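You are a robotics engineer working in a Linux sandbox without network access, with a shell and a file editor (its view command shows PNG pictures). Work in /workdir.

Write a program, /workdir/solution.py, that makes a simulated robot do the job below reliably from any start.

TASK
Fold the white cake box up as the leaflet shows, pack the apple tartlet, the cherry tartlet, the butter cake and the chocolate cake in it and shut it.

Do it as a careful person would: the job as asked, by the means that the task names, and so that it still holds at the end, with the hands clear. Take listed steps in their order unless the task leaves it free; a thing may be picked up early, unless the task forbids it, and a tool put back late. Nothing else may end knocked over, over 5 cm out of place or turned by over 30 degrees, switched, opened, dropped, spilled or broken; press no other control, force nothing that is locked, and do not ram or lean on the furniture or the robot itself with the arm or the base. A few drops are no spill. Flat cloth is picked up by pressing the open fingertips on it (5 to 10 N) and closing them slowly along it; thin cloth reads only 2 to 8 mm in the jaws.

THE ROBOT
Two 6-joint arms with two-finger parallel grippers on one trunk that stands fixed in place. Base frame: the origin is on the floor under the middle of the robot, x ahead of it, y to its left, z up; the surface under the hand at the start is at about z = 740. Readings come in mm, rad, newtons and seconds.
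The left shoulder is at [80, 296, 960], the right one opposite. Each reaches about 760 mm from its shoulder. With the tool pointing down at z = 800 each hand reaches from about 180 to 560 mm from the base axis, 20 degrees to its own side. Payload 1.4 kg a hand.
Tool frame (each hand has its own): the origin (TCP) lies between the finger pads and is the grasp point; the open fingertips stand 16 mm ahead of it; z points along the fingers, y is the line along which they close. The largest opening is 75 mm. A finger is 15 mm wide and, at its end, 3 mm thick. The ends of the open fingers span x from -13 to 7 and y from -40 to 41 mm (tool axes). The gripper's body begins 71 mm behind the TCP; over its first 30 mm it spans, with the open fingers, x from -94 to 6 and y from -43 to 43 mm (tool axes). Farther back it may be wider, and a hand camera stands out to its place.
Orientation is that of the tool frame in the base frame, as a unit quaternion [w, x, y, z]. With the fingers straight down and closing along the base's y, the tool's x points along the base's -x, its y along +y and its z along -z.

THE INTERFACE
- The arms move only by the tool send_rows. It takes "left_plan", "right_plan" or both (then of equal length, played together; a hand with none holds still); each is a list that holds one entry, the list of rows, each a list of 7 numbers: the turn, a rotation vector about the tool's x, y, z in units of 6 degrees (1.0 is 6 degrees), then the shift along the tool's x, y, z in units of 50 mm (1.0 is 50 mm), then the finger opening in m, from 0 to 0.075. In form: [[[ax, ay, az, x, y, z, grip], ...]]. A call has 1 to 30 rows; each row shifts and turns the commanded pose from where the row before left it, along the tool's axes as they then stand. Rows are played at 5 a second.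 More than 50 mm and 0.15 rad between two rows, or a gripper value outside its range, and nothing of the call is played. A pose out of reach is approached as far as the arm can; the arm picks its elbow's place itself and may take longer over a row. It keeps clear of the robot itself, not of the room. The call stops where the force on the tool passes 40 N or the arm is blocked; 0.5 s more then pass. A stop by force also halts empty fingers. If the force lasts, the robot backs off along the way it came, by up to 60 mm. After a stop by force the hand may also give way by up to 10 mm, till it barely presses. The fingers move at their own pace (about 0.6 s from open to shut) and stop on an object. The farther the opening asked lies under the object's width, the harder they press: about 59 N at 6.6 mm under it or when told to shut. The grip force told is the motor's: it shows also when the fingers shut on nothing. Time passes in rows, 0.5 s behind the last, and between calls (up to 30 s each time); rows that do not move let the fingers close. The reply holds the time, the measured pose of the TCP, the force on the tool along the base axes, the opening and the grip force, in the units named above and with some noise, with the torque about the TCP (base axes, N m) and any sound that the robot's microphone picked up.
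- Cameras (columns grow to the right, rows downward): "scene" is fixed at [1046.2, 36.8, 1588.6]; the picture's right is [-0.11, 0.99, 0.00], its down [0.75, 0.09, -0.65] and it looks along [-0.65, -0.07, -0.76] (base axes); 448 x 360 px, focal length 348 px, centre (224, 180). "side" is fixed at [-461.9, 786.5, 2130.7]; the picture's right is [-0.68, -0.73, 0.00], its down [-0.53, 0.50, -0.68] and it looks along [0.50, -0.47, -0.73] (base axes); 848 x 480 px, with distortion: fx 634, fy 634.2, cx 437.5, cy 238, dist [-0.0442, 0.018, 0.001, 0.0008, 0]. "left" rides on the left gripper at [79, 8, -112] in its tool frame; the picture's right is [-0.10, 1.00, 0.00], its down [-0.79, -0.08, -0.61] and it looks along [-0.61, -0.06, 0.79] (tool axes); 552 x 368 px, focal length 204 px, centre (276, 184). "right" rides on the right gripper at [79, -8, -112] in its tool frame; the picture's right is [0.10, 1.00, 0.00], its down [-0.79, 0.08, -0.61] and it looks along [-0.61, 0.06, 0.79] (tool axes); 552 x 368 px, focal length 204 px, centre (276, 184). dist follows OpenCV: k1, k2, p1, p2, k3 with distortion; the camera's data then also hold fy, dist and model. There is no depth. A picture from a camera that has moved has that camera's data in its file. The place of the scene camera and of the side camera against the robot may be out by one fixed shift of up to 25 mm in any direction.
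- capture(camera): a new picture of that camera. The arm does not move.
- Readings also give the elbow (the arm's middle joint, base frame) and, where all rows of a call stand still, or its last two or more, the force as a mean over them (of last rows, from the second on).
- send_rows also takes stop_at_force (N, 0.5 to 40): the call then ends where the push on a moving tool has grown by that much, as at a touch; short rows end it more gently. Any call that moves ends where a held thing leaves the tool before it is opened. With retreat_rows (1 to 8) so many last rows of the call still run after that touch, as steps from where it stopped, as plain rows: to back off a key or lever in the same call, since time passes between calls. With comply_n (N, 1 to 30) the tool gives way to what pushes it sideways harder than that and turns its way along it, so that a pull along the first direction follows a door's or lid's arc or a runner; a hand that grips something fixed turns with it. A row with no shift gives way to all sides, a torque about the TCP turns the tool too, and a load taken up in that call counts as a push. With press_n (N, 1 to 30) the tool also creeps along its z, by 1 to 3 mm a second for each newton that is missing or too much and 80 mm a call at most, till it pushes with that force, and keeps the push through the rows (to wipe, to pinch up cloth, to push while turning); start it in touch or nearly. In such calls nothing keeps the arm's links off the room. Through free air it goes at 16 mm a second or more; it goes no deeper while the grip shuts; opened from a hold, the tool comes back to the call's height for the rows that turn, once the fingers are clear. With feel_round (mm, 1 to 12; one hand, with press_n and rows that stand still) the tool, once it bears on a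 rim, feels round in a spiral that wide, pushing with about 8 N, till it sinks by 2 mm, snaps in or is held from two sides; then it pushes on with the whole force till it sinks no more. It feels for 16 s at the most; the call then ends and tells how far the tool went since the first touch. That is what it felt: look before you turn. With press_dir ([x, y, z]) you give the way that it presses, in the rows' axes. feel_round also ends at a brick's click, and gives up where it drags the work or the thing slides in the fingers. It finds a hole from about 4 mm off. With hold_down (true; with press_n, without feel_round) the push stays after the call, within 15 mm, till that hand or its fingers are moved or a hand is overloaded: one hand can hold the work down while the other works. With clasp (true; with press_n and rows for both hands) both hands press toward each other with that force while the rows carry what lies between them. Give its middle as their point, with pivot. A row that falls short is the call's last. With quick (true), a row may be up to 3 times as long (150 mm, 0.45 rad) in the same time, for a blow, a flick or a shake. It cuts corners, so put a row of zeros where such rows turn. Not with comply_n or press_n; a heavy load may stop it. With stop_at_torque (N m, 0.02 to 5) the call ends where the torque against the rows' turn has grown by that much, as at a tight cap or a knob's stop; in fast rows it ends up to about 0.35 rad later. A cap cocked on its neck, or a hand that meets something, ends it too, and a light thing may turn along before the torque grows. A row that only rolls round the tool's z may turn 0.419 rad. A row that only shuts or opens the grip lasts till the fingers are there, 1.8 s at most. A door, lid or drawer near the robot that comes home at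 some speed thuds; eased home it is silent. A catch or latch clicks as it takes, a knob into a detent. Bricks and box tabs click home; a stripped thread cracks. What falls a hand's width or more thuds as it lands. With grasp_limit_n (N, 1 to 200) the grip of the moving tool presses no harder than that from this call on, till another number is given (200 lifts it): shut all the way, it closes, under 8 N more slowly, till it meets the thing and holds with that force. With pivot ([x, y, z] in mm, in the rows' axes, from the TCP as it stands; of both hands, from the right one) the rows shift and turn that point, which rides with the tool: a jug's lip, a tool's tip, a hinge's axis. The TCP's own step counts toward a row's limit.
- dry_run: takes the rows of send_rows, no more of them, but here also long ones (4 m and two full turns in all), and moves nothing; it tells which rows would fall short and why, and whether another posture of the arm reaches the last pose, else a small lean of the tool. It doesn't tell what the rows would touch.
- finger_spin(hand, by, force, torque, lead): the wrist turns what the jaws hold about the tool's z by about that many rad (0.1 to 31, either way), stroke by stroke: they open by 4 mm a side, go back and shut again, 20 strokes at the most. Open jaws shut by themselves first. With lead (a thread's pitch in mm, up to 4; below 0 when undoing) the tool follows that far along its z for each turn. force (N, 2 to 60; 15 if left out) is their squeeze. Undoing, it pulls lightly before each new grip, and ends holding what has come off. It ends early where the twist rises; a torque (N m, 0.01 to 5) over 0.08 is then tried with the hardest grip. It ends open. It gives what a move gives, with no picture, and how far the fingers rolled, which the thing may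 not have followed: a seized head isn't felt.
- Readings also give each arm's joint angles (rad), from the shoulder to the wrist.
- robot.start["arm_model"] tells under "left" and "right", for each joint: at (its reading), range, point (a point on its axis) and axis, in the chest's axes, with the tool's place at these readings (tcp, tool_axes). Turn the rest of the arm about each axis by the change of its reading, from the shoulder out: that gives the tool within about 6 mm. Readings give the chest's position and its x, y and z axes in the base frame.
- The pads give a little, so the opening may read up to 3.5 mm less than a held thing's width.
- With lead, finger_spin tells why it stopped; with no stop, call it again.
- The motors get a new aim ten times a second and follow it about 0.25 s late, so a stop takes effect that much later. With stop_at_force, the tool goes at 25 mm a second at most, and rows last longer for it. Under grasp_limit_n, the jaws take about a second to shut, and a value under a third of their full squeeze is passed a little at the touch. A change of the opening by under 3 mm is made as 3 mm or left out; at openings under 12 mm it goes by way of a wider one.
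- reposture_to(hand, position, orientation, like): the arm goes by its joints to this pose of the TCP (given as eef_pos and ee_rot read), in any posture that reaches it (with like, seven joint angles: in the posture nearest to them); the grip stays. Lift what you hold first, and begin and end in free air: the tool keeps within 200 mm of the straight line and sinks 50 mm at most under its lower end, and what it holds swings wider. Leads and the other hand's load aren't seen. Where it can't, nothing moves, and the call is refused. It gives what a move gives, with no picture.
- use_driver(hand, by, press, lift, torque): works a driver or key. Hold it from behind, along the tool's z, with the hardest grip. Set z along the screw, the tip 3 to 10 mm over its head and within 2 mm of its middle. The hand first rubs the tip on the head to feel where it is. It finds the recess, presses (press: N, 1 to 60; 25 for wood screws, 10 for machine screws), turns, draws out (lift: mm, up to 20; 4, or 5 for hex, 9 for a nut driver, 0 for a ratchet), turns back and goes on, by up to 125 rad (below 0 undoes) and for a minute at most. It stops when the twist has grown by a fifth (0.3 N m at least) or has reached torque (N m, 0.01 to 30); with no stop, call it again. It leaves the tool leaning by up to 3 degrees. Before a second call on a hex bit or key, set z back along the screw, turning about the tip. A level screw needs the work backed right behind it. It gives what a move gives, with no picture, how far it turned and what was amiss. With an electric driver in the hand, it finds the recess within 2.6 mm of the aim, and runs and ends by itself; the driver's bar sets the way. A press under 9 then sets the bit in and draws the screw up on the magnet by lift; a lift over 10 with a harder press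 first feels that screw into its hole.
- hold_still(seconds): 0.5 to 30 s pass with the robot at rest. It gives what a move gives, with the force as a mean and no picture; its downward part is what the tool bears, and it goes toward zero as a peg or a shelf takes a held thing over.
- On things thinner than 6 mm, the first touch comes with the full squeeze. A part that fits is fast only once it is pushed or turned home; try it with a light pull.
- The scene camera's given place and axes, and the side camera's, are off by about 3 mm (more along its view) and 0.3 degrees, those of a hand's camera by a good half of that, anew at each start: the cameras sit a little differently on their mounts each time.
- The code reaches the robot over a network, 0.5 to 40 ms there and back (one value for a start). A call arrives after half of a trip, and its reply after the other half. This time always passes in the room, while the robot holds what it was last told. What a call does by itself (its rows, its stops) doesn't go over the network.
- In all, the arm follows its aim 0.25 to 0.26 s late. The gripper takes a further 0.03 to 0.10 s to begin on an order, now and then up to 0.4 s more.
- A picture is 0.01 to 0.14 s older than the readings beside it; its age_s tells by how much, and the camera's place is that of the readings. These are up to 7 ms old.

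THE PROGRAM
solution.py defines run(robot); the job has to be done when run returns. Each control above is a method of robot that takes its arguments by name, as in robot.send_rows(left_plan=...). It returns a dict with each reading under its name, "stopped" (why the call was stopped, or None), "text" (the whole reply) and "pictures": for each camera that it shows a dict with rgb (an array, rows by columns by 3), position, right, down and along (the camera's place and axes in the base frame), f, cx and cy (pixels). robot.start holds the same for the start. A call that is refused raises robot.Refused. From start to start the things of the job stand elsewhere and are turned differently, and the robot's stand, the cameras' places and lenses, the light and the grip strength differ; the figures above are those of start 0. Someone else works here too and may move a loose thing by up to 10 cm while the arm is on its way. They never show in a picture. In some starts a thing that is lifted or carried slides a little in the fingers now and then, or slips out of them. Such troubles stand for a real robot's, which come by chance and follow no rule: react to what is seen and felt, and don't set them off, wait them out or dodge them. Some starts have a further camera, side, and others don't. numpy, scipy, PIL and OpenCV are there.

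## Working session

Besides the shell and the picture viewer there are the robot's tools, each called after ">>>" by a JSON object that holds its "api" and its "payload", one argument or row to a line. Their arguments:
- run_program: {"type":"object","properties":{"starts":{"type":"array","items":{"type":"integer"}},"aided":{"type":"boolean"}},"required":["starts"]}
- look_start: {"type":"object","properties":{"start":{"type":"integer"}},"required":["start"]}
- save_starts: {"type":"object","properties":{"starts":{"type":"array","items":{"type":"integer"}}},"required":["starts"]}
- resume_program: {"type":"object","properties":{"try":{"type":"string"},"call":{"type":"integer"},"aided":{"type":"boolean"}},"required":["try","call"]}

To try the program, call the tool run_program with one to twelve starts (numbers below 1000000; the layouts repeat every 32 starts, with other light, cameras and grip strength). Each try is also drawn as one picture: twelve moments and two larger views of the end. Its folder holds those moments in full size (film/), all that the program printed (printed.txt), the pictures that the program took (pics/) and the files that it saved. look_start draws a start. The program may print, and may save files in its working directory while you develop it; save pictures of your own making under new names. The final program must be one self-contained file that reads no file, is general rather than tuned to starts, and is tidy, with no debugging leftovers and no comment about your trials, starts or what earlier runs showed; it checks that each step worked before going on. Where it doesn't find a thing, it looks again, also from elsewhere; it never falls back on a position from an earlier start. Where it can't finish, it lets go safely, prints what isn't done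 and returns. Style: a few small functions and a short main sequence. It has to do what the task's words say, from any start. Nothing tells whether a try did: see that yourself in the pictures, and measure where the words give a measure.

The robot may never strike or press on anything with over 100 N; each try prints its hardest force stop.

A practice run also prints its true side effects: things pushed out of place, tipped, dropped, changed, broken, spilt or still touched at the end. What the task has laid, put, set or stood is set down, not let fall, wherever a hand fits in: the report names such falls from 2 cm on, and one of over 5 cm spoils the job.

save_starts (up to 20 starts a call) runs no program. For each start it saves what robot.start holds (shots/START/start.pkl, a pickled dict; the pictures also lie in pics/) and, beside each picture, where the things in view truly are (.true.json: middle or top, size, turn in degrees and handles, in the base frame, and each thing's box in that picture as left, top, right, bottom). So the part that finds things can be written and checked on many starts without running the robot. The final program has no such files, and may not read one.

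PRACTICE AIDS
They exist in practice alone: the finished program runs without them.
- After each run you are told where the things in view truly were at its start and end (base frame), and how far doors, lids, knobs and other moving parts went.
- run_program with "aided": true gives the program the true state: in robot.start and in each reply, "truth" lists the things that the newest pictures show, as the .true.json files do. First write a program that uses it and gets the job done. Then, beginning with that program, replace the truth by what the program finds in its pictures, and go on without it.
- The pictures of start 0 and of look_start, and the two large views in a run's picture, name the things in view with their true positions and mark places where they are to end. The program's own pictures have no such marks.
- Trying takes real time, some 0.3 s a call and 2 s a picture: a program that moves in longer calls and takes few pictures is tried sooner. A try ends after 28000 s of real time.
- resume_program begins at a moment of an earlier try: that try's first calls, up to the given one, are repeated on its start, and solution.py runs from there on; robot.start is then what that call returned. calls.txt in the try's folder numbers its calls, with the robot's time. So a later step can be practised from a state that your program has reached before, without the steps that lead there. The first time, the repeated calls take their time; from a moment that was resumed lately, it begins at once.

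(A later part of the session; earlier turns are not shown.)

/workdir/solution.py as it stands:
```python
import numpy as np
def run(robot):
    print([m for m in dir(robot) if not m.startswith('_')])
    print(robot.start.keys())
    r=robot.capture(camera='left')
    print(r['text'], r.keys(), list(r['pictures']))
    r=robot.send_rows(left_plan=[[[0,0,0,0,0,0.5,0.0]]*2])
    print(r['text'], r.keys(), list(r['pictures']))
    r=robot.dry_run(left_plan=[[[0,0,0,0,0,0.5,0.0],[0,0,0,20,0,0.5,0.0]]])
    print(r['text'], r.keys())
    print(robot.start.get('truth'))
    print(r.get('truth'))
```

View /workdir/runs/003_start0/film.png

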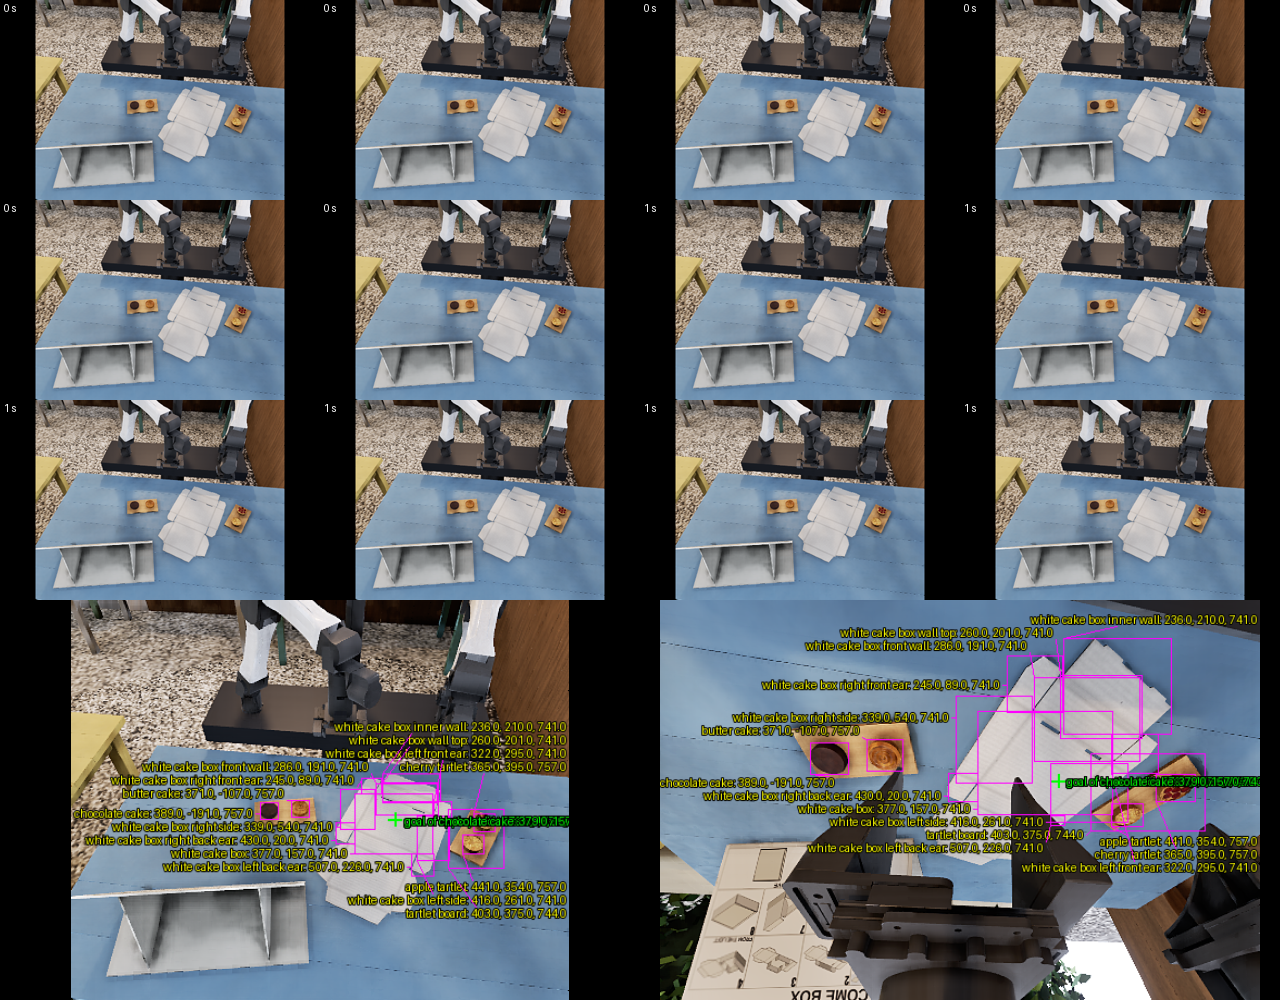

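```bash
cd /workdir; mkdir -p dev; cat > dev/base.py <<'E'
import numpy as np
import cv2
from scipy.spatial.transform import Rotation
np.set_printoptions(precision=1, suppress=True, linewidth=160)

def rot(v):
    return Rotation.from_rotvec(np.asarray(v, float)).as_matrix()
def rotvec(R):
    return Rotation.from_matrix(R).as_rotvec()
def pose(p, R):
    T = np.eye(4); T[:3, :3] = R; T[:3, 3] = p
    return T
def Rx(d): return rot([np.radians(d), 0, 0])
def Ry(d): return rot([0, np.radians(d), 0])
def Rz(d): return rot([0, 0, np.radians(d)])
DOWN = np.diag([-1.0, 1.0, -1.0])
def between(A, B, s):
    return pose(A[:3, 3] + s * (B[:3, 3] - A[:3, 3]), A[:3, :3] @ rot(s * rotvec(A[:3, :3].T @ B[:3, :3])))

class Bot:
    def __init__(self, robot, cmd=None):
        self.robot = robot
        self.r = robot.start
        self.cmd = {h: self.read(h) for h in ('left', 'right')}
        self.grip = {h: self.r[h + '_width'] for h in ('left', 'right')}
    def read(self, h):
        w, x, y, z = self.r[h + '_ee_rot']
        return pose(self.r[h + '_eef_pos'], Rotation.from_quat([x, y, z, w]).as_matrix())
    def play(self, paths, grips=None, **kw):
        n = max(len(p) for p in paths.values())
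        grips = grips or {}
        for i in range(0, n, 30):
            plans = {}
            for h, path in paths.items():
                rows = []
                self.grip[h] = grips.get(h, self.grip[h])
                for k in range(i, min(n, i + 30)):
                    A, B = self.cmd[h], path[min(k, len(path) - 1)]
                    rows.append([*map(float, rotvec(A[:3, :3].T @ B[:3, :3]) / np.radians(6)), *map(float, A[:3, :3].T @ (B[:3, 3] - A[:3, 3]) / 50), float(np.clip(self.grip[h], 0, 75) / 1000)])
                    self.cmd[h] = B
                plans[h + '_plan'] = [rows]
            self.r = self.robot.send_rows(**plans, **kw)
            if self.r['stopped']:
                print('STOP', self.r['stopped'])
                for h in paths: self.cmd[h] = self.read(h)
                break
        return self.r
    def line(self, A, B, step=30, turn=0.13):
        n = int(np.ceil(max(1e-6, np.linalg.norm(B[:3, 3] - A[:3, 3]) / step, np.linalg.norm(rotvec(A[:3, :3].T @ B[:3, :3])) / turn)))
        return [between(A, B, (k + 1) / n) for k in range(n)]
    def go(self, h, T, grip=None, step=30, wait=0, **kw):
        p = self.line(self.cmd[h], T, step)
        return self.play({h: p + [T] * wait}, None if grip is None else {h: grip}, **kw)
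    def err(self, h):
        A, B = self.cmd[h], self.read(h)
        return B[:3, 3] - A[:3, 3], np.degrees(rotvec(B[:3, :3] @ A[:3, :3].T))
    def show(self, h, tag=''):
        print(tag, h, 'pos', self.read(h)[:3, 3], 'err', *self.err(h), 'F', self.r[h + '_force'], 'w', self.r[h + '_width'], 'q', np.degrees(self.r[h + '_joint angles'])[[0,1,3,4,5,6]].round())
    def snap(self, cam):
        r = self.robot.capture(camera=cam)
        self.truth = r.get('truth')
        return r['pictures'][cam]
E
cat > dev/e1.py <<'E'
def run(robot):
    b = Bot(robot)
    b.go('right', pose([500, -220, 960], Ry(-65) @ DOWN), wait=2); b.show('right'); b.snap('right')
    b.go('right', pose([540, -150, 1000], Ry(-75) @ DOWN), wait=2); b.show('right'); b.snap('right')
    b.go('right', pose([540, -280, 1000], Ry(-75) @ DOWN), wait=2); b.show('right'); b.snap('right')
    b.go('right', pose([330, -200, 950], DOWN), wait=2); b.show('right')
    b.go('left', pose([480, 130, 880], Rz(-20) @ Ry(-10) @ DOWN), wait=2); b.show('left'); b.snap('left')
    b.go('left', pose([580, 90, 860], Rz(-20) @ Ry(-20) @ DOWN), wait=2); b.show('left'); b.snap('left')
    b.go('left', pose([350, 160, 860], Rz(-20) @ DOWN), wait=2); b.show('left'); b.snap('left')
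    b.go('left', pose([400, 120, 900], Rz(0) @ DOWN), wait=2); b.show('left')
    b.go('right', pose([400, -20, 960], Rz(90) @ Ry(-70) @ DOWN), wait=2); b.show('right'); b.snap('right')
    b.go('left', pose([400, 120, 900], Rz(-90) @ DOWN), wait=2); b.show('left'); b.snap('right')
    b.go('left', pose([400, 120, 900], Rz(-90) @ DOWN), grip=0, wait=4); b.show('left'); b.snap('right'); b.snap('left')
    b.snap('scene'); b.snap('side')
E
cat dev/base.py dev/e1.py > solution.py
```

```text
(no output)
```

>>> {"api": "run_program", "payload": {
  "starts": [0],
  "aided": true
}}

```text
start 0: the program ran to its end; ended at 27 s after 23 calls; force stops 0; side effects: none; picture: runs/004_start0/film.png
truly, at the start (base frame, mm): white cake box middle [377.0, 157.0, 741.0], turned -110.0 degrees; apple tartlet middle [441.0, 354.0, 757.0], turned 62.0 degrees; white cake box inside top [379.0, 157.0, 743.0], turned -110.0 degrees; cherry tartlet middle [365.0, 395.0, 757.0], turned 102.0 degrees; butter cake middle [371.0, -107.0, 757.0], turned -88.0 degrees; chocolate cake middle [389.0, -191.0, 757.0], turned -48.0 degrees; white cake box right side middle [339.0, 54.0, 741.0], turned to 0.0 degrees (shut 90.0, open 0.0); white cake box right front ear middle [245.0, 89.0, 741.0], turned to -0.0 degrees (shut 90.0, open 0.0); white cake box left front ear middle [322.0, 295.0, 741.0], turned to -0.0 degrees (shut 90.0, open 0.0); white cake box front wall middle [286.0, 191.0, 741.0], turned to -0.0 degrees (shut 90.0, open 0.0); white cake box wall top middle [260.0, 201.0, 741.0], turned to -0.0 degrees (shut 90.0, open 0.0); white cake box inner wall middle [236.0, 210.0, 741.0], turned to 0.0 degrees (shut 90.0, open 0.0); white cake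 box left side middle [416.0, 261.0, 741.0], turned to 0.0 degrees (shut 90.0, open 0.0); white cake box right back ear middle [430.0, 20.0, 741.0], turned to 0.0 degrees (shut 90.0, open 0.0); cake board middle [380.0, -149.0, 744.0], turned -168.0 degrees; tartlet board middle [403.0, 375.0, 744.0], turned 62.0 degrees
truly, at the end (base frame, mm): white cake box middle [377.0, 157.0, 741.0], turned -110.0 degrees; apple tartlet middle [441.0, 354.0, 757.0], turned 62.0 degrees; white cake box inside top [379.0, 157.0, 743.0], turned -110.0 degrees; cherry tartlet middle [365.0, 395.0, 757.0], turned 102.0 degrees; butter cake middle [371.0, -107.0, 757.0], turned -88.0 degrees; chocolate cake middle [389.0, -191.0, 757.0], turned -48.0 degrees; white cake box back wall middle [469.0, 123.0, 741.0], turned to -0.0 degrees (shut 90.0, open 0.0); white cake box right side middle [339.0, 54.0, 741.0], turned to 0.0 degrees (shut 90.0, open 0.0); white cake box right back ear middle [430.0, 20.0, 741.0], turned to 0.0 degrees (shut 90.0, open 0.0); white cake box front wall middle [286.0, 191.0, 741.0], turned to -0.0 degrees (shut 90.0, open 0.0); white cake box left side middle [416.0, 261.0, 741.0], turned to 0.0 degrees (shut 90.0, open 0.0); white cake box left back ear middle [507.0, 226.0, 741.0], turned to 0.0 degrees (shut 90.0, open 0.0); white cake box right front ear middle [245.0, 89.0, 741.0], turned to -0.0 degrees (shut 90.0, open 0.0); white cake box wall top middle [260.0, 201.0, 741.0], turned to -0.0 degrees (shut 90.0, open 0.0); white cake box lid middle [555.0, 91.0, 741.0], turned to 0.0 degrees (shut 90.0, open 0.0); white cake box right lid wing middle [523.0, -4.0, 741.0], turned to 0.0 degrees (shut 90.0, open 0.0)
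truly, parts that move: white cake box right side turns from 90 (shut) to 0 (open) degrees: 0 at the start, 0 to 0 on the way, 0 at the end; white cake box right front ear turns from 90 (shut) to 0 (open) degrees: -0 at the start, -0 to -0 on the way, -0 at the end; white cake box left front ear turns from 90 (shut) to 0 (open) degrees: -0 at the start, -0 to -0 on the way, -0 at the end; white cake box front wall turns from 90 (shut) to 0 (open) degrees: -0 at the start, -0 to -0 on the way, -0 at the end; white cake box wall top turns from 90 (shut) to 0 (open) degrees: -0 at the start, -0 to -0 on the way, -0 at the end; white cake box inner wall turns from 90 (shut) to 0 (open) degrees: 0 at the start, 0 to 0 on the way, 0 at the end; white cake box left side turns from 90 (shut) to 0 (open) degrees: 0 at the start, 0 to 0 on the way, 0 at the end; white cake box right back ear turns from 90 (shut) to 0 (open) degrees: 0 at the start, 0 to 0 on the way, 0 at the end
 right pos [ 501.2 -217.   966.9] err [1.2 3.  6.9] [ 0.2 -0.6 -0.4] F [-0.4, 0.7, 0.4] w 74.9 q [ 15.   2. 129. -16. 104.   7.]
 right pos [ 536.5 -153.5  995.6] err [-3.5 -3.5 -4.4] [0.2 0.8 0.1] F [-1.7, -1.1, -0.9] w 74.9 q [ 24.  10. 121. -23. 113.   7.]
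 right pos [ 542.4 -278.1  995.3] err [ 2.4  1.9 -4.7] [ 0.5  1.  -0.2] F [0.9, -0.8, 0.5] w 74.9 q [  4.   5. 127. -26.  94.   2.]
 right pos [ 329.4 -201.7  951.6] err [-0.6 -1.7  1.6] [-0.2 -0.6  0.1] F [-1.2, -0.6, -0.5] w 74.9 q [18. 12. 98. 70. 90. 17.]
 left pos [476.5 132.  882.6] err [-3.5  2.   2.6] [-0.3  0.2  0.9] F [-2.1, 0.8, -0.5] w 74.9 q [22. 43. 67. 60. 90.  3.]
 left pos [575.8  92.2 867.1] err [-4.2  2.2  7.1] [-0.5 -0.   0.4] F [-1.7, 1.6, -0.2] w 74.9 q [22. 72. 17. 71. 90.  2.]
 left pos [345.9 162.8 859.3] err [-4.1  2.8 -0.7] [ 0.4  0.8 -0.3] F [1.0, 0.4, 0.4] w 74.9 q [ 25.  25. 102.  54.  90.   5.]
 left pos [395.1 122.7 903.5] err [-4.9  2.7  3.5] [ 0.  -0.2 -0.3] F [-1.6, 1.3, -0.9] w 74.9 q [25. 34. 78. 68. 90. 25.]
 right pos [395.4 -24.9 956.8] err [-4.6 -4.9 -3.2] [-0.9  1.4 -0.9] F [-1.9, -0.3, -0.4] w 74.9 q [ 22.  14. 115.   6.  30. -39.]
 left pos [395.6 123.6 897.8] err [-4.4  3.6 -2.2] [0.6 1.1 1. ] F [1.6, -0.6, 0.5] w 74.9 q [ 33.  32.  82.  67.  90. -56.]
 left pos [396.1 122.9 897.7] err [-3.9  2.9 -2.3] [0.6 0.9 0.5] F [0.0, -1.4, 0.0] w 0.0 q [ 33.  32.  83.  67.  90. -56.]
```

```bash
cd /workdir; cat > tools/m.py <<'E'
#!/usr/bin/env python3
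# montage: m.py out cols scale files...   (file may be name:l,t,r,b  and/or end with @ to turn 180)
import sys
from PIL import Image, ImageDraw
out,cols,sc=sys.argv[1],int(sys.argv[2]),float(sys.argv[3])
ims=[]
for f in sys.argv[4:]:
    t=f.endswith('@'); f=f.rstrip('@')
    n,_,c=f.partition(':')
    m=Image.open(n).convert('RGB')
    if c: m=m.crop(tuple(map(int,c.split(','))))
    if t: m=m.rotate(180)
    m=m.resize((int(m.width*sc),int(m.height*sc)),Image.LANCZOS)
    ImageDraw.Draw(m).text((3,3),n.split('/')[-1][:-4],fill=(255,255,0))
    ims.append(m)
w=max(m.width for m in ims);h=max(m.height for m in ims)
W=Image.new('RGB',(w*cols,h*((len(ims)+cols-1)//cols)))
for i,m in enumerate(ims): W.paste(m,((i%cols)*w,(i//cols)*h))
W.save('view/'+out+'.png')
E
chmod +x tools/m.py; ls runs/004_start0/pics/*.png; P=runs/004_start0/pics; tools/m.py a 3 1 $P/00[1-9]*.png $P/01[0]*.png
```

```text
runs/004_start0/pics/000_left.png
runs/004_start0/pics/000_right.png
runs/004_start0/pics/000_scene.png
runs/004_start0/pics/000_side.png
runs/004_start0/pics/002_right.png
runs/004_start0/pics/004_right.png
runs/004_start0/pics/007_right.png
runs/004_start0/pics/011_left.png
runs/004_start0/pics/013_left.png
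runs/004_start0/pics/015_left.png
runs/004_start0/pics/019_right.png
runs/004_start0/pics/022_right.png
runs/004_start0/pics/024_right.png
runs/004_start0/pics/025_left.png
runs/004_start0/pics/026_scene.png
runs/004_start0/pics/027_side.pngTraceback (most recent call last):
  File "/workdir/tools/m.py", line 10, in <module>
    m=Image.open(n).convert('RGB')
      ~~~~~~~~~~^^^
    fp = builtins.open(filename, "rb")
FileNotFoundError: [Errno 2] No such file or directory: 'runs/004_start0/pics/01[0]*.png'
```

View /workdir/view/a.png

```text
The path /workdir/view/a.png does not exist. Please provide a valid path.
```

```bash
cd /workdir; P=runs/004_start0/pics; tools/m.py a 3 1 $P/002_right.png@ $P/004_right.png@ $P/007_right.png@ $P/01*.png $P/02[2-5]*.png
```

```text
(no output)
```

View /workdir/view/a.png

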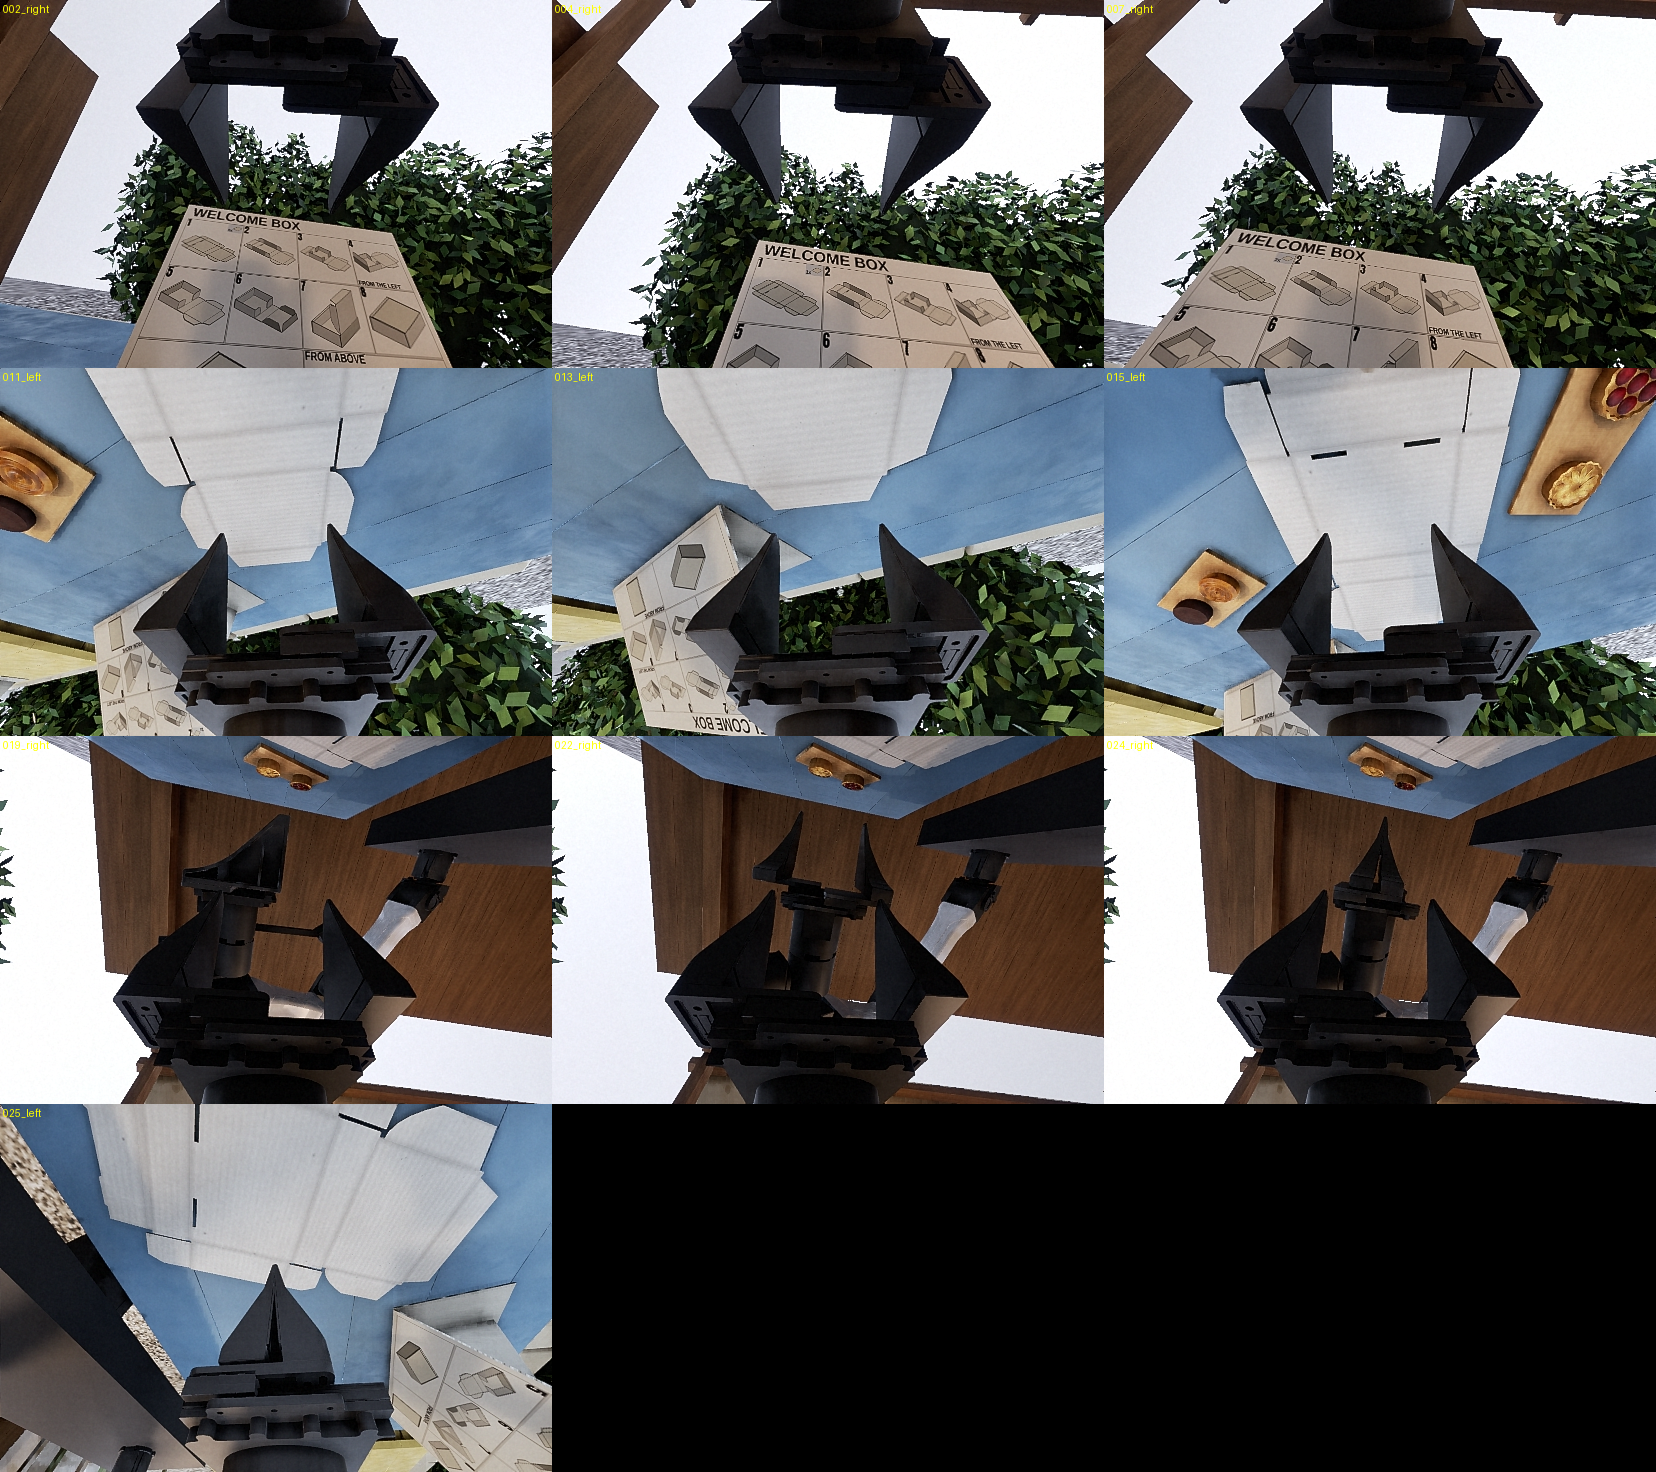

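```bash
cd /workdir; P=runs/004_start0/pics; tools/m.py a 1 4.2 $P/002_right.png:105,0,425,170@; python3 - <<'E'
from PIL import Image
import numpy as np
P='/workdir/runs/004_start0/pics/'
ims=[]
for n in ['019_right','022_right','024_right']:
    m=np.array(Image.open(P+n+'.png').convert('RGB').crop((160,60,360,260))).astype(float)
    m=(255*np.clip(m/120,0,1)**0.6).astype('uint8')
    ims.append(np.array(Image.fromarray(m).resize((500,500),Image.LANCZOS).rotate(180)))
Image.fromarray(np.hstack(ims)).save('/workdir/view/b.png')
E
```

```text
(no output)
```

View /workdir/view/a.png

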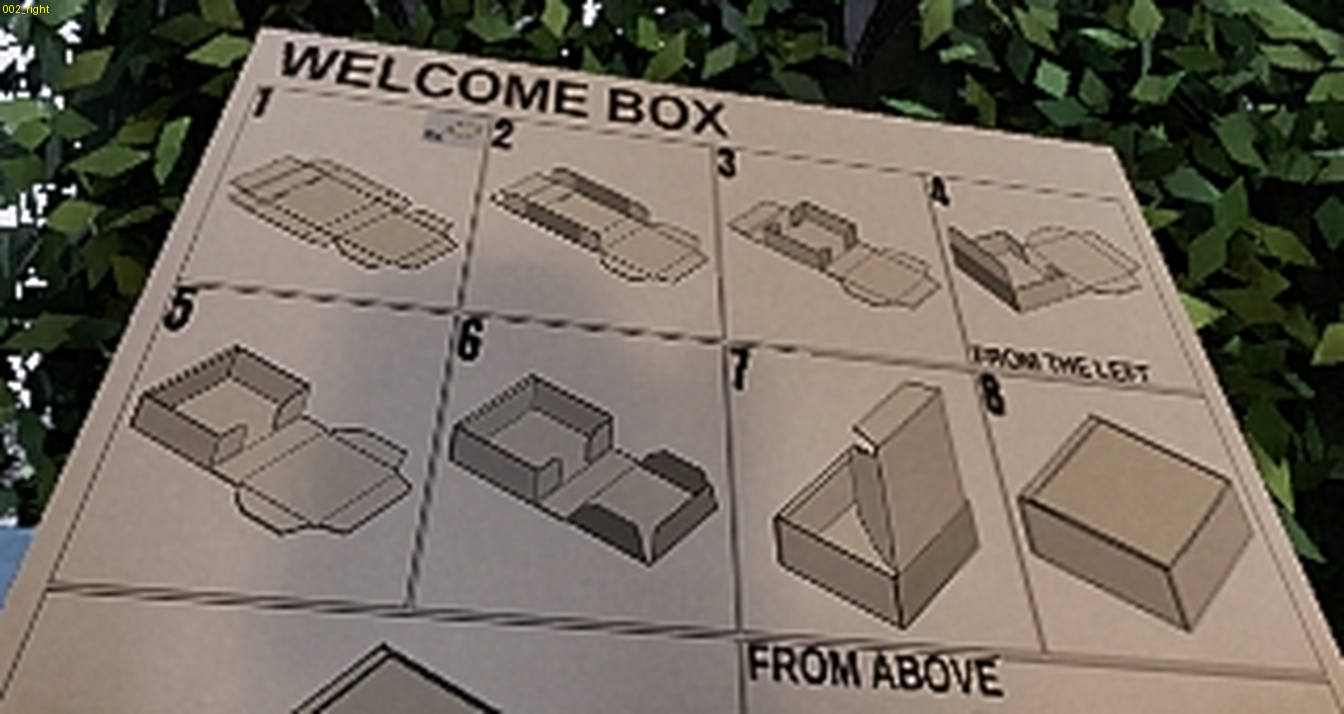

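View /workdir/view/b.png

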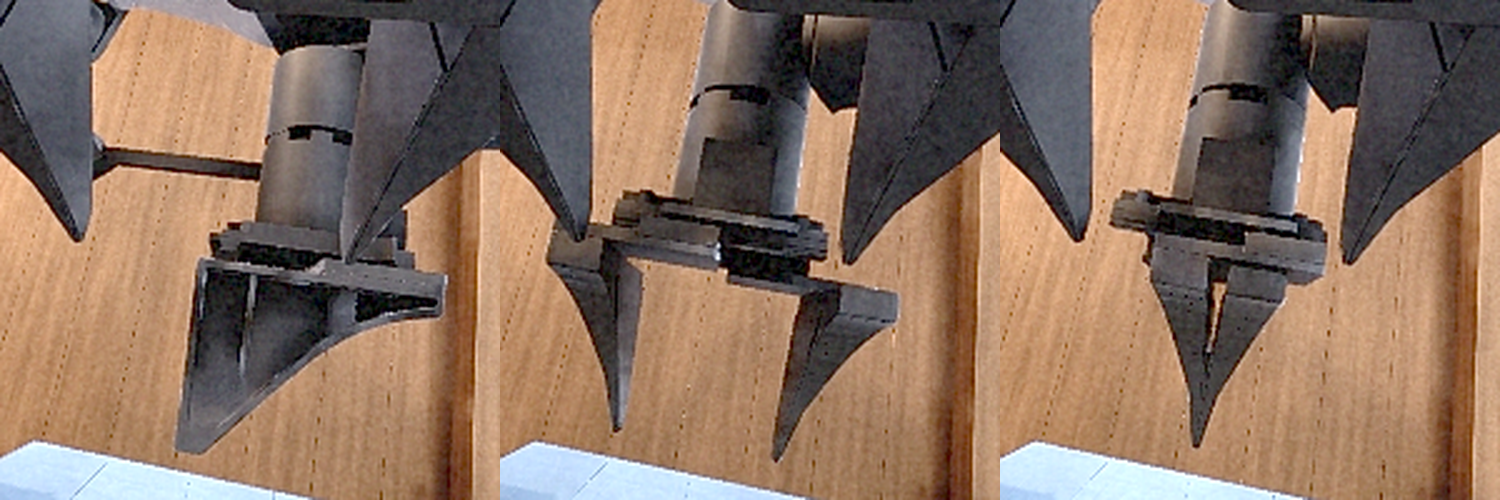

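```bash
cd /workdir; cat > tools/util.py <<'E'
import json,glob,pickle,numpy as np,cv2
from PIL import Image
def truth(s):
    th={}
    for f in glob.glob(f'/workdir/shots/{s}/pics/*.true.json'):
        for t in json.load(open(f))['things']: th[t['name']]=t
    return th
def start(s): return pickle.load(open(f'/workdir/shots/{s}/start.pkl','rb'))
def loadpic(f):
    p=json.load(open(f[:-4]+'.json'))
    for k in('position','right','down','along','dist'):
        if k in p:p[k]=np.array(p[k])
    p['rgb']=np.array(Image.open(f).convert('RGB'));return p
def proj(p,X):
    d=(X-p['position'])@np.array([p['right'],p['down'],p['along']]).T
    x,y=d[...,0]/d[...,2],d[...,1]/d[...,2]
    if 'dist' in p:
        k1,k2,p1,p2,k3=p['dist'];r=x*x+y*y;g=1+k1*r+k2*r*r+k3*r**3
        x,y=x*g+2*p1*x*y+p2*(r+2*x*x),y*g+p1*(r+2*y*y)+2*p2*x*y
    return np.stack([p['f']*x+p['cx'],p.get('fy',p['f'])*y+p['cy']],-1)
def boxpose(th):
    b=th['white cake box'];a=np.radians(b['yaw'])
    T=np.eye(4);T[:2,:2]=[[np.cos(a),-np.sin(a)],[np.sin(a),np.cos(a)]];T[:3,3]=[*b['centre'][:2],740];return T
E
cat > tools/ortho.py <<'E'
import sys;sys.path.insert(0,'/workdir/tools')
from util import *
def ortho(p,T,sc=2):
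    xs=np.arange(-160,160,1/sc);ys=np.arange(320,-200,-1/sc)
    X,Y=np.meshgrid(xs,ys);P=np.stack([X,Y,X*0+3],-1)@T[:3,:3].T+T[:3,3]
    uv=proj(p,P).astype('float32')-0.5
    return cv2.remap(p['rgb'],uv[...,0],uv[...,1],cv2.INTER_CUBIC)
ims=[ortho(start(30)['pictures']['scene'],boxpose(truth(30))),ortho(loadpic('/workdir/runs/004_start0/pics/025_left.png'),boxpose(truth(0))),ortho(start(0)['pictures']['left'],boxpose(truth(0)))]
for m in ims:
    for x in range(-150,151,50): cv2.line(m,((x+160)*2,0),((x+160)*2,12),(255,0,0),1)
    for y in range(-200,301,50): cv2.line(m,(0,(320-y)*2),(12,(320-y)*2),(255,0,0),1);cv2.putText(m,str(y),(14,(320-y)*2+4),0,0.4,(255,255,0))
Image.fromarray(np.hstack(ims)).save('/workdir/view/a.png')
E
python3 tools/ortho.py
```

```text
(no output)
```

View /workdir/view/a.png

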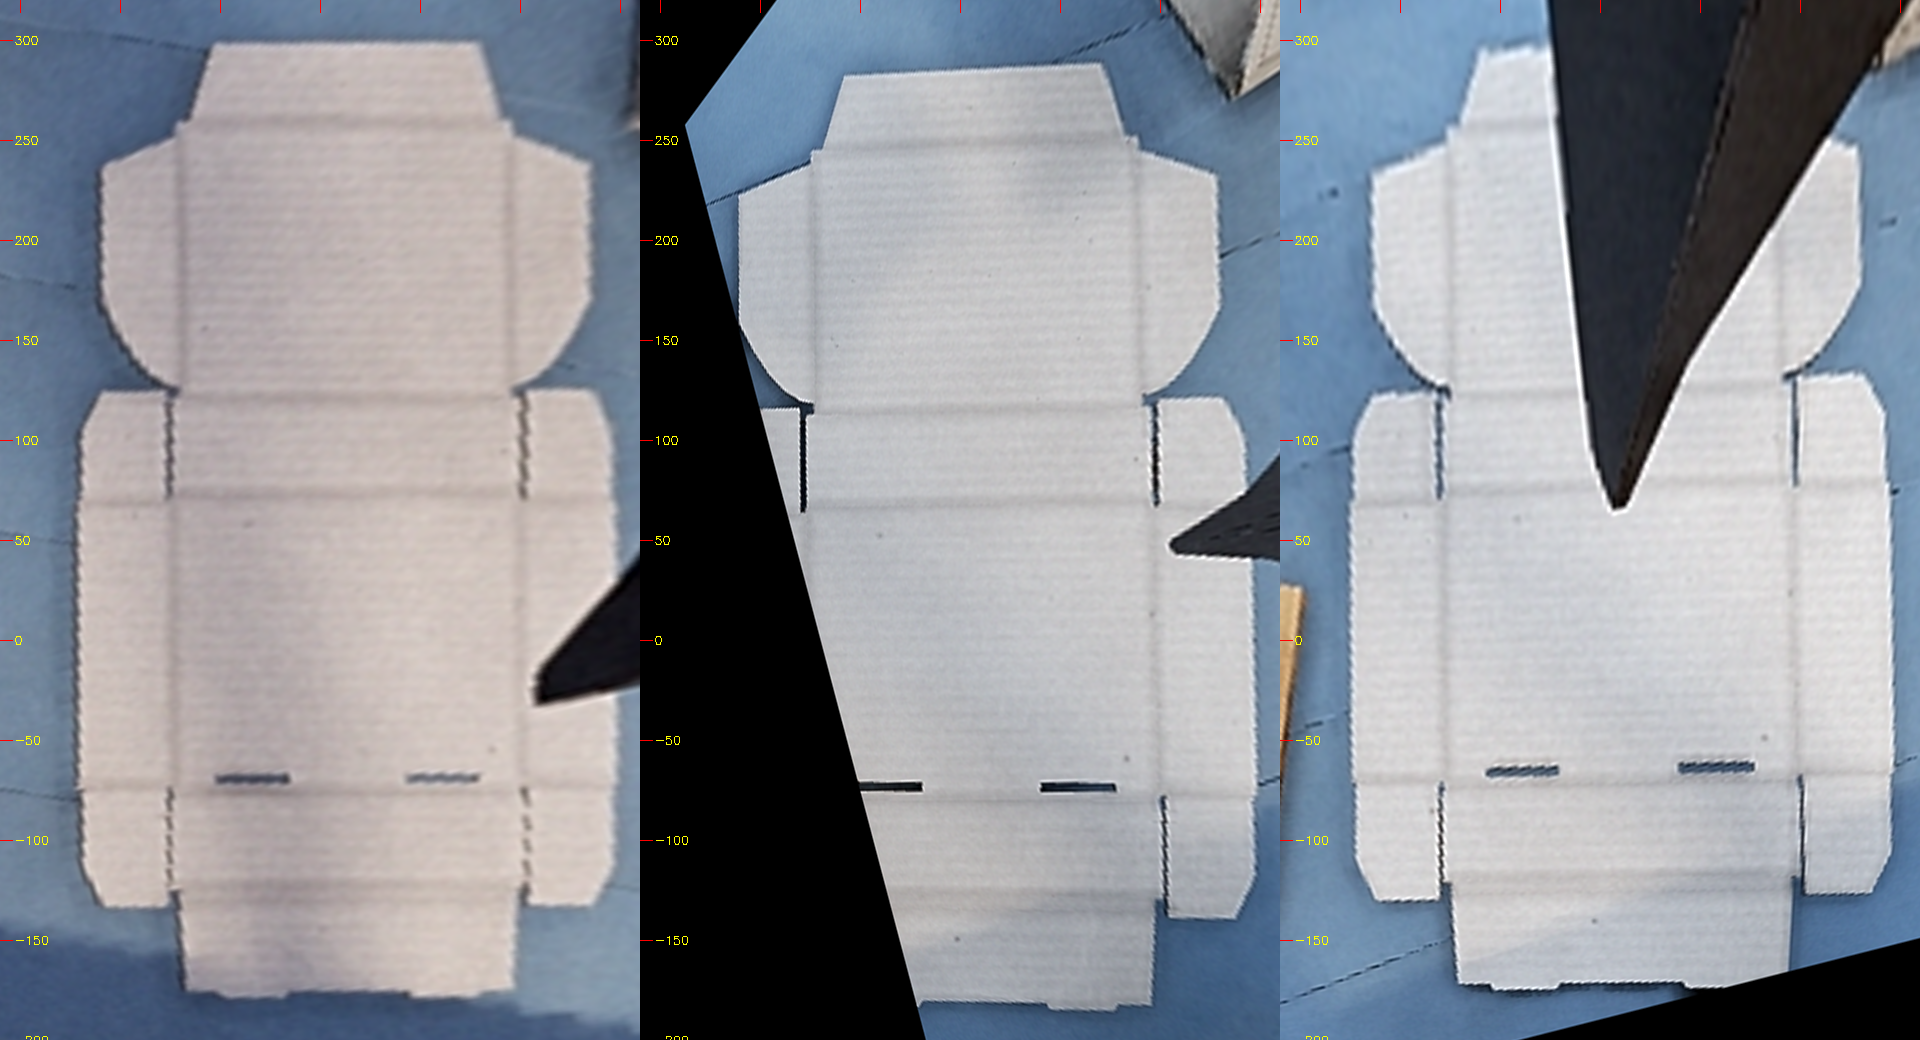

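```bash
cd /workdir; cat > dev/kin.py <<'E'
class Chain:
    def __init__(self, start, h):
        m = start['arm_model'][h]
        keep = [i for i, a in enumerate(m['axis']) if np.linalg.norm(a) > 0.5]
        C = np.array(start['chest axes'], float).T; c = np.array(start['chest position'], float)
        self.keep = keep
        self.at = np.array(m['at'])[keep]
        self.range = np.array(m['range'])[keep]
        self.point = np.array(m['point'])[keep] @ C.T + c
        self.axis = np.array(m['axis'])[keep] @ C.T
        self.axis /= np.linalg.norm(self.axis, axis=1)[:, None]
        self.tool = pose(C @ m['tcp'] + c, Rotation.from_matrix(C @ np.array(m['tool_axes']).T).as_matrix())
    def fk(self, q, frames=False):
        T = np.eye(4); J = np.zeros((6, 6)); pts = []; Ts = []
        Rs = rot(self.axis * (q - self.at)[:, None])
        for i in range(6):
            pts.append(T[:3, :3] @ self.point[i] + T[:3, 3]); J[3:, i] = T[:3, :3] @ self.axis[i]
            T = T @ pose(self.point[i] - Rs[i] @ self.point[i], Rs[i]); Ts.append(T)
        T = T @ self.tool
        J[:3] = np.cross(J[3:].T, T[:3, 3] - np.array(pts)).T
        return (T, J, np.array(pts), Ts) if frames else (T, J)
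    def ik(self, T, q, n=25):
        q = np.array(q, float)
        for _ in range(n):
            A, J = self.fk(q)
            e = np.r_[T[:3, 3] - A[:3, 3], 200 * rotvec(T[:3, :3] @ A[:3, :3].T)]
            if np.abs(e).max() < 0.02: break
            J = J * np.r_[1, 1, 1, 200, 200, 200][:, None]
            d = np.linalg.solve(J.T @ J + 4 * np.eye(6), J.T @ e)
            q = np.clip(q + d / max(1, np.abs(d).max() / 0.4), *self.range.T)
        return q, np.linalg.norm(e)
E
cat > dev/e2.py <<'E'
import pickle
def run(robot):
    b = Bot(robot)
    rng = np.random.default_rng(1)
    box = [t for t in robot.start['truth'] if t['name']=='white cake box'][0]
    log = []
    for h, o, s in (('left', 'right', 1), ('right', 'left', -1)):
        b.go(o, pose([250, -s*330, 980], DOWN))
        ch = Chain(robot.start, h); q = ch.at
        n = 0
        while n < 30:
            yaw = rng.uniform(-130, 50) * s
            R = Rz(yaw) @ Ry(rng.uniform(-35, 25)) @ Rx(rng.uniform(-25, 25)) @ DOWN
            p = np.r_[np.array(box['centre'][:2]) + rng.uniform([-80, -110], [150, 110]), rng.uniform(810, 900)]
            T = pose(p, R)
            q1, e = ch.ik(T, q)
            if e > 0.5 or np.min(np.abs(ch.range - q1[:, None])) < 0.15: continue
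            q = q1; n += 1
            b.go(h, T, wait=2, grip=0 if n % 2 else 75)
            pic = b.snap(h); pic.pop('rgb')
            log.append(dict(h=h, cmd=b.cmd[h], r={k: v for k, v in b.r.items() if k not in ('pictures', 'truth', 'text')}, pic=pic))
            for k in range(3):
                d = rng.normal(0, [3, 6, 12][k], 3)
                b.go(h, pose(b.cmd[h][:3, 3] + d, R), step=[30, 4, 30][n % 3])
                log.append(dict(h=h, cmd=b.cmd[h], r={k: v for k, v in b.r.items() if k not in ('pictures', 'truth', 'text')}))
        b.go(h, pose([300, s*250, 950], DOWN))
    pickle.dump(log, open('log.pkl', 'wb'))
E
cat dev/base.py dev/kin.py dev/e2.py > solution.py
```

```text
(no output)
```

>>> {"api": "run_program", "payload": {
  "starts": [8,20],
  "aided": true
}}

```text
start 8: the program ran to its end; ended at 328 s after 304 calls; force stops 0; side effects: none; picture: runs/005_start8/film.png
truly, at the start (base frame, mm): white cake box middle [335.0, -4.0, 741.0], turned -86.0 degrees; apple tartlet middle [340.0, 368.0, 757.0], turned 116.0 degrees; white cake box inside top [337.0, -4.0, 743.0], turned -86.0 degrees; cherry tartlet middle [262.0, 331.0, 757.0], turned 156.0 degrees; butter cake middle [554.0, -258.0, 757.0], turned 179.0 degrees; chocolate cake middle [469.0, -272.0, 757.0], turned -141.0 degrees; white cake box left side middle [327.0, 106.0, 741.0], turned to 0.0 degrees (shut 90.0, open 0.0); white cake box left front ear middle [228.0, 98.0, 741.0], turned to -0.0 degrees (shut 90.0, open 0.0); white cake box left back ear middle [424.0, 113.0, 741.0], turned to 0.0 degrees (shut 90.0, open 0.0); white cake box front wall middle [238.0, -11.0, 741.0], turned to -0.0 degrees (shut 90.0, open 0.0);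 white cake box wall top middle [211.0, -13.0, 741.0], turned to -0.0 degrees (shut 90.0, open 0.0); white cake box back wall middle [433.0, 3.0, 741.0], turned to -0.0 degrees (shut 90.0, open 0.0); white cake box inner wall middle [185.0, -15.0, 741.0], turned to 0.0 degrees (shut 90.0, open 0.0); white cake box left lid wing middle [521.0, 110.0, 741.0], turned to 0.0 degrees (shut 90.0, open 0.0); tartlet board middle [301.0, 349.0, 744.0], turned 116.0 degrees; white cake box right side middle [343.0, -114.0, 741.0], turned to 0.0 degrees (shut 90.0, open 0.0)
truly, at the end (base frame, mm): white cake box middle [335.0, -4.0, 742.0], turned -86.0 degrees; apple tartlet middle [340.0, 368.0, 757.0], turned 116.0 degrees; white cake box inside top [336.0, -3.0, 743.0], turned -86.0 degrees; cherry tartlet middle [262.0, 331.0, 757.0], turned 156.0 degrees; butter cake middle [554.0, -258.0, 757.0], turned 179.0 degrees; chocolate cake middle [469.0, -272.0, 757.0], turned -141.0 degrees; tartlet board middle [301.0, 349.0, 744.0], turned 116.0 degrees; white cake box right front ear middle [243.0, -121.0, 742.0], turned to 0.0 degrees (shut 90.0, open 0.0); white cake box right side middle [343.0, -113.0, 742.0], turned to -0.0 degrees (shut 90.0, open 0.0); white cake box inner wall middle [184.0, -15.0, 742.0], turned to 0.0 degrees (shut 90.0, open 0.0); white cake box wall top middle [210.0, -13.0, 742.0], turned to 0.0 degrees (shut 90.0, open 0.0); white cake box front wall middle [237.0, -11.0, 742.0], turned to 0.0 degrees (shut 90.0, open 0.0); white cake box left front ear middle [227.0, 99.0, 742.0], turned to 0.0 degrees (shut 90.0, open 0.0); white cake box left side middle [326.0, 106.0, 742.0], turned to -0.0 degrees (shut 90.0, open 0.0); white cake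 box right back ear middle [440.0, -106.0, 742.0], turned to 0.1 degrees (shut 90.0, open 0.0); white cake box left back ear middle [423.0, 113.0, 742.0], turned to 0.0 degrees (shut 90.0, open 0.0)
truly, parts that move: white cake box left side turns from 90 (shut) to 0 (open) degrees: 0 at the start, 0 to 0 on the way, -0 at the end; white cake box left front ear turns from 90 (shut) to 0 (open) degrees: -0 at the start, -0 to -0 on the way, 0 at the end; white cake box left back ear turns from 90 (shut) to 0 (open) degrees: 0 at the start, 0 to 0 on the way, 0 at the end; white cake box front wall turns from 90 (shut) to 0 (open) degrees: -0 at the start, -0 to -0 on the way, 0 at the end; white cake box wall top turns from 90 (shut) to 0 (open) degrees: -0 at the start, -0 to -0 on the way, 0 at the end; white cake box back wall turns from 90 (shut) to 0 (open) degrees: -0 at the start, -0 to -0 on the way, -0 at the end; white cake box inner wall turns from 90 (shut) to 0 (open) degrees: 0 at the start, 0 to 0 on the way, 0 at the end; white cake box left lid wing turns from 90 (shut) to 0 (open) degrees: 0 at the start, 0 to 0 on the way, 0 at the end

start 20: the program ran to its end; ended at 325 s after 304 calls; force stops 0; side effects: none; picture: runs/005_start20/film.png
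truly, at the start (base frame, mm): white cake box middle [403.0, 38.0, 741.0], turned -104.0 degrees; apple tartlet middle [360.0, 291.0, 757.0], turned 1.0 degrees; white cake box inside top [405.0, 38.0, 743.0], turned -104.0 degrees; cherry tartlet middle [359.0, 377.0, 757.0], turned 41.0 degrees; butter cake middle [294.0, -331.0, 757.0], turned -6.0 degrees; chocolate cake middle [380.0, -324.0, 757.0], turned 34.0 degrees; white cake box right side middle [377.0, -69.0, 741.0], turned to 0.0 degrees (shut 90.0, open 0.0); white cake box right front ear middle [280.0, -44.0, 741.0], turned to -0.0 degrees (shut 90.0, open 0.0); white cake box left front ear middle [333.0, 169.0, 741.0], turned to -0.0 degrees (shut 90.0, open 0.0); white cake box right back ear middle [471.0, -92.0, 741.0], turned to 0.0 degrees (shut 90.0, open 0.0); white cake box front wall middle [308.0, 62.0, 741.0], turned to -0.0 degrees (shut 90.0, open 0.0); white cake box wall top middle [282.0, 68.0, 741.0], turned to -0.0 degrees (shut 90.0, open 0.0); white cake box inner wall middle [257.0, 75.0, 741.0], turned to 0.0 degrees (shut 90.0, open 0.0); white cake box left side middle [430.0, 145.0, 741.0], turned to 0.0 degrees (shut 90.0, open 0.0); white cake box back wall middle [498.0, 15.0, 741.0], turned to -0.0 degrees (shut 90.0, open 0.0); tartlet board middle [359.0, 334.0, 744.0], turned 1.0 degrees
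truly, at the end (base frame, mm): white cake box middle [403.0, 38.0, 741.0], turned -104.0 degrees; apple tartlet middle [360.0, 291.0, 757.0], turned 1.0 degrees; white cake box inside top [405.0, 38.0, 743.0], turned -104.0 degrees; cherry tartlet middle [359.0, 377.0, 757.0], turned 41.0 degrees; butter cake middle [294.0, -331.0, 757.0], turned -6.0 degrees; chocolate cake middle [380.0, -324.0, 757.0], turned 34.0 degrees; white cake box right front ear middle [280.0, -44.0, 741.0], turned to -0.0 degrees (shut 90.0, open 0.0); white cake box right side middle [377.0, -69.0, 741.0], turned to 0.0 degrees (shut 90.0, open 0.0); white cake box front wall middle [308.0, 62.0, 741.0], turned to -0.0 degrees (shut 90.0, open 0.0); white cake box wall top middle [282.0, 68.0, 741.0], turned to -0.0 degrees (shut 90.0, open 0.0); white cake box inner wall middle [257.0, 75.0, 741.0], turned to 0.0 degrees (shut 90.0, open 0.0); tartlet board middle [359.0, 334.0, 744.0], turned 1.0 degrees; white cake box right back ear middle [471.0, -92.0, 741.0], turned to 0.0 degrees (shut 90.0, open 0.0); cake board middle [337.0, -328.0, 744.0], turned -86.0 degrees; white cake box left front ear middle [333.0, 169.0, 741.0], turned to -0.0 degrees (shut 90.0, open 0.0); white cake box back wall middle [498.0, 15.0, 741.0], turned to -0.0 degrees (shut 90.0, open 0.0)
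truly, parts that move: white cake box right side turns from 90 (shut) to 0 (open) degrees: 0 at the start, 0 to 0 on the way, 0 at the end; white cake box right front ear turns from 90 (shut) to 0 (open) degrees: -0 at the start, -0 to -0 on the way, -0 at the end; white cake box left front ear turns from 90 (shut) to 0 (open) degrees: -0 at the start, -0 to -0 on the way, -0 at the end; white cake box right back ear turns from 90 (shut) to 0 (open) degrees: 0 at the start, 0 to 0 on the way, 0 at the end; white cake box front wall turns from 90 (shut) to 0 (open) degrees: -0 at the start, -0 to -0 on the way, -0 at the end; white cake box wall top turns from 90 (shut) to 0 (open) degrees: -0 at the start, -0 to -0 on the way, -0 at the end; white cake box inner wall turns from 90 (shut) to 0 (open) degrees: 0 at the start, 0 to 0 on the way, 0 at the end; white cake box left side turns from 90 (shut) to 0 (open) degrees: 0 at the start, 0 to 0 on the way, 0 at the end
```

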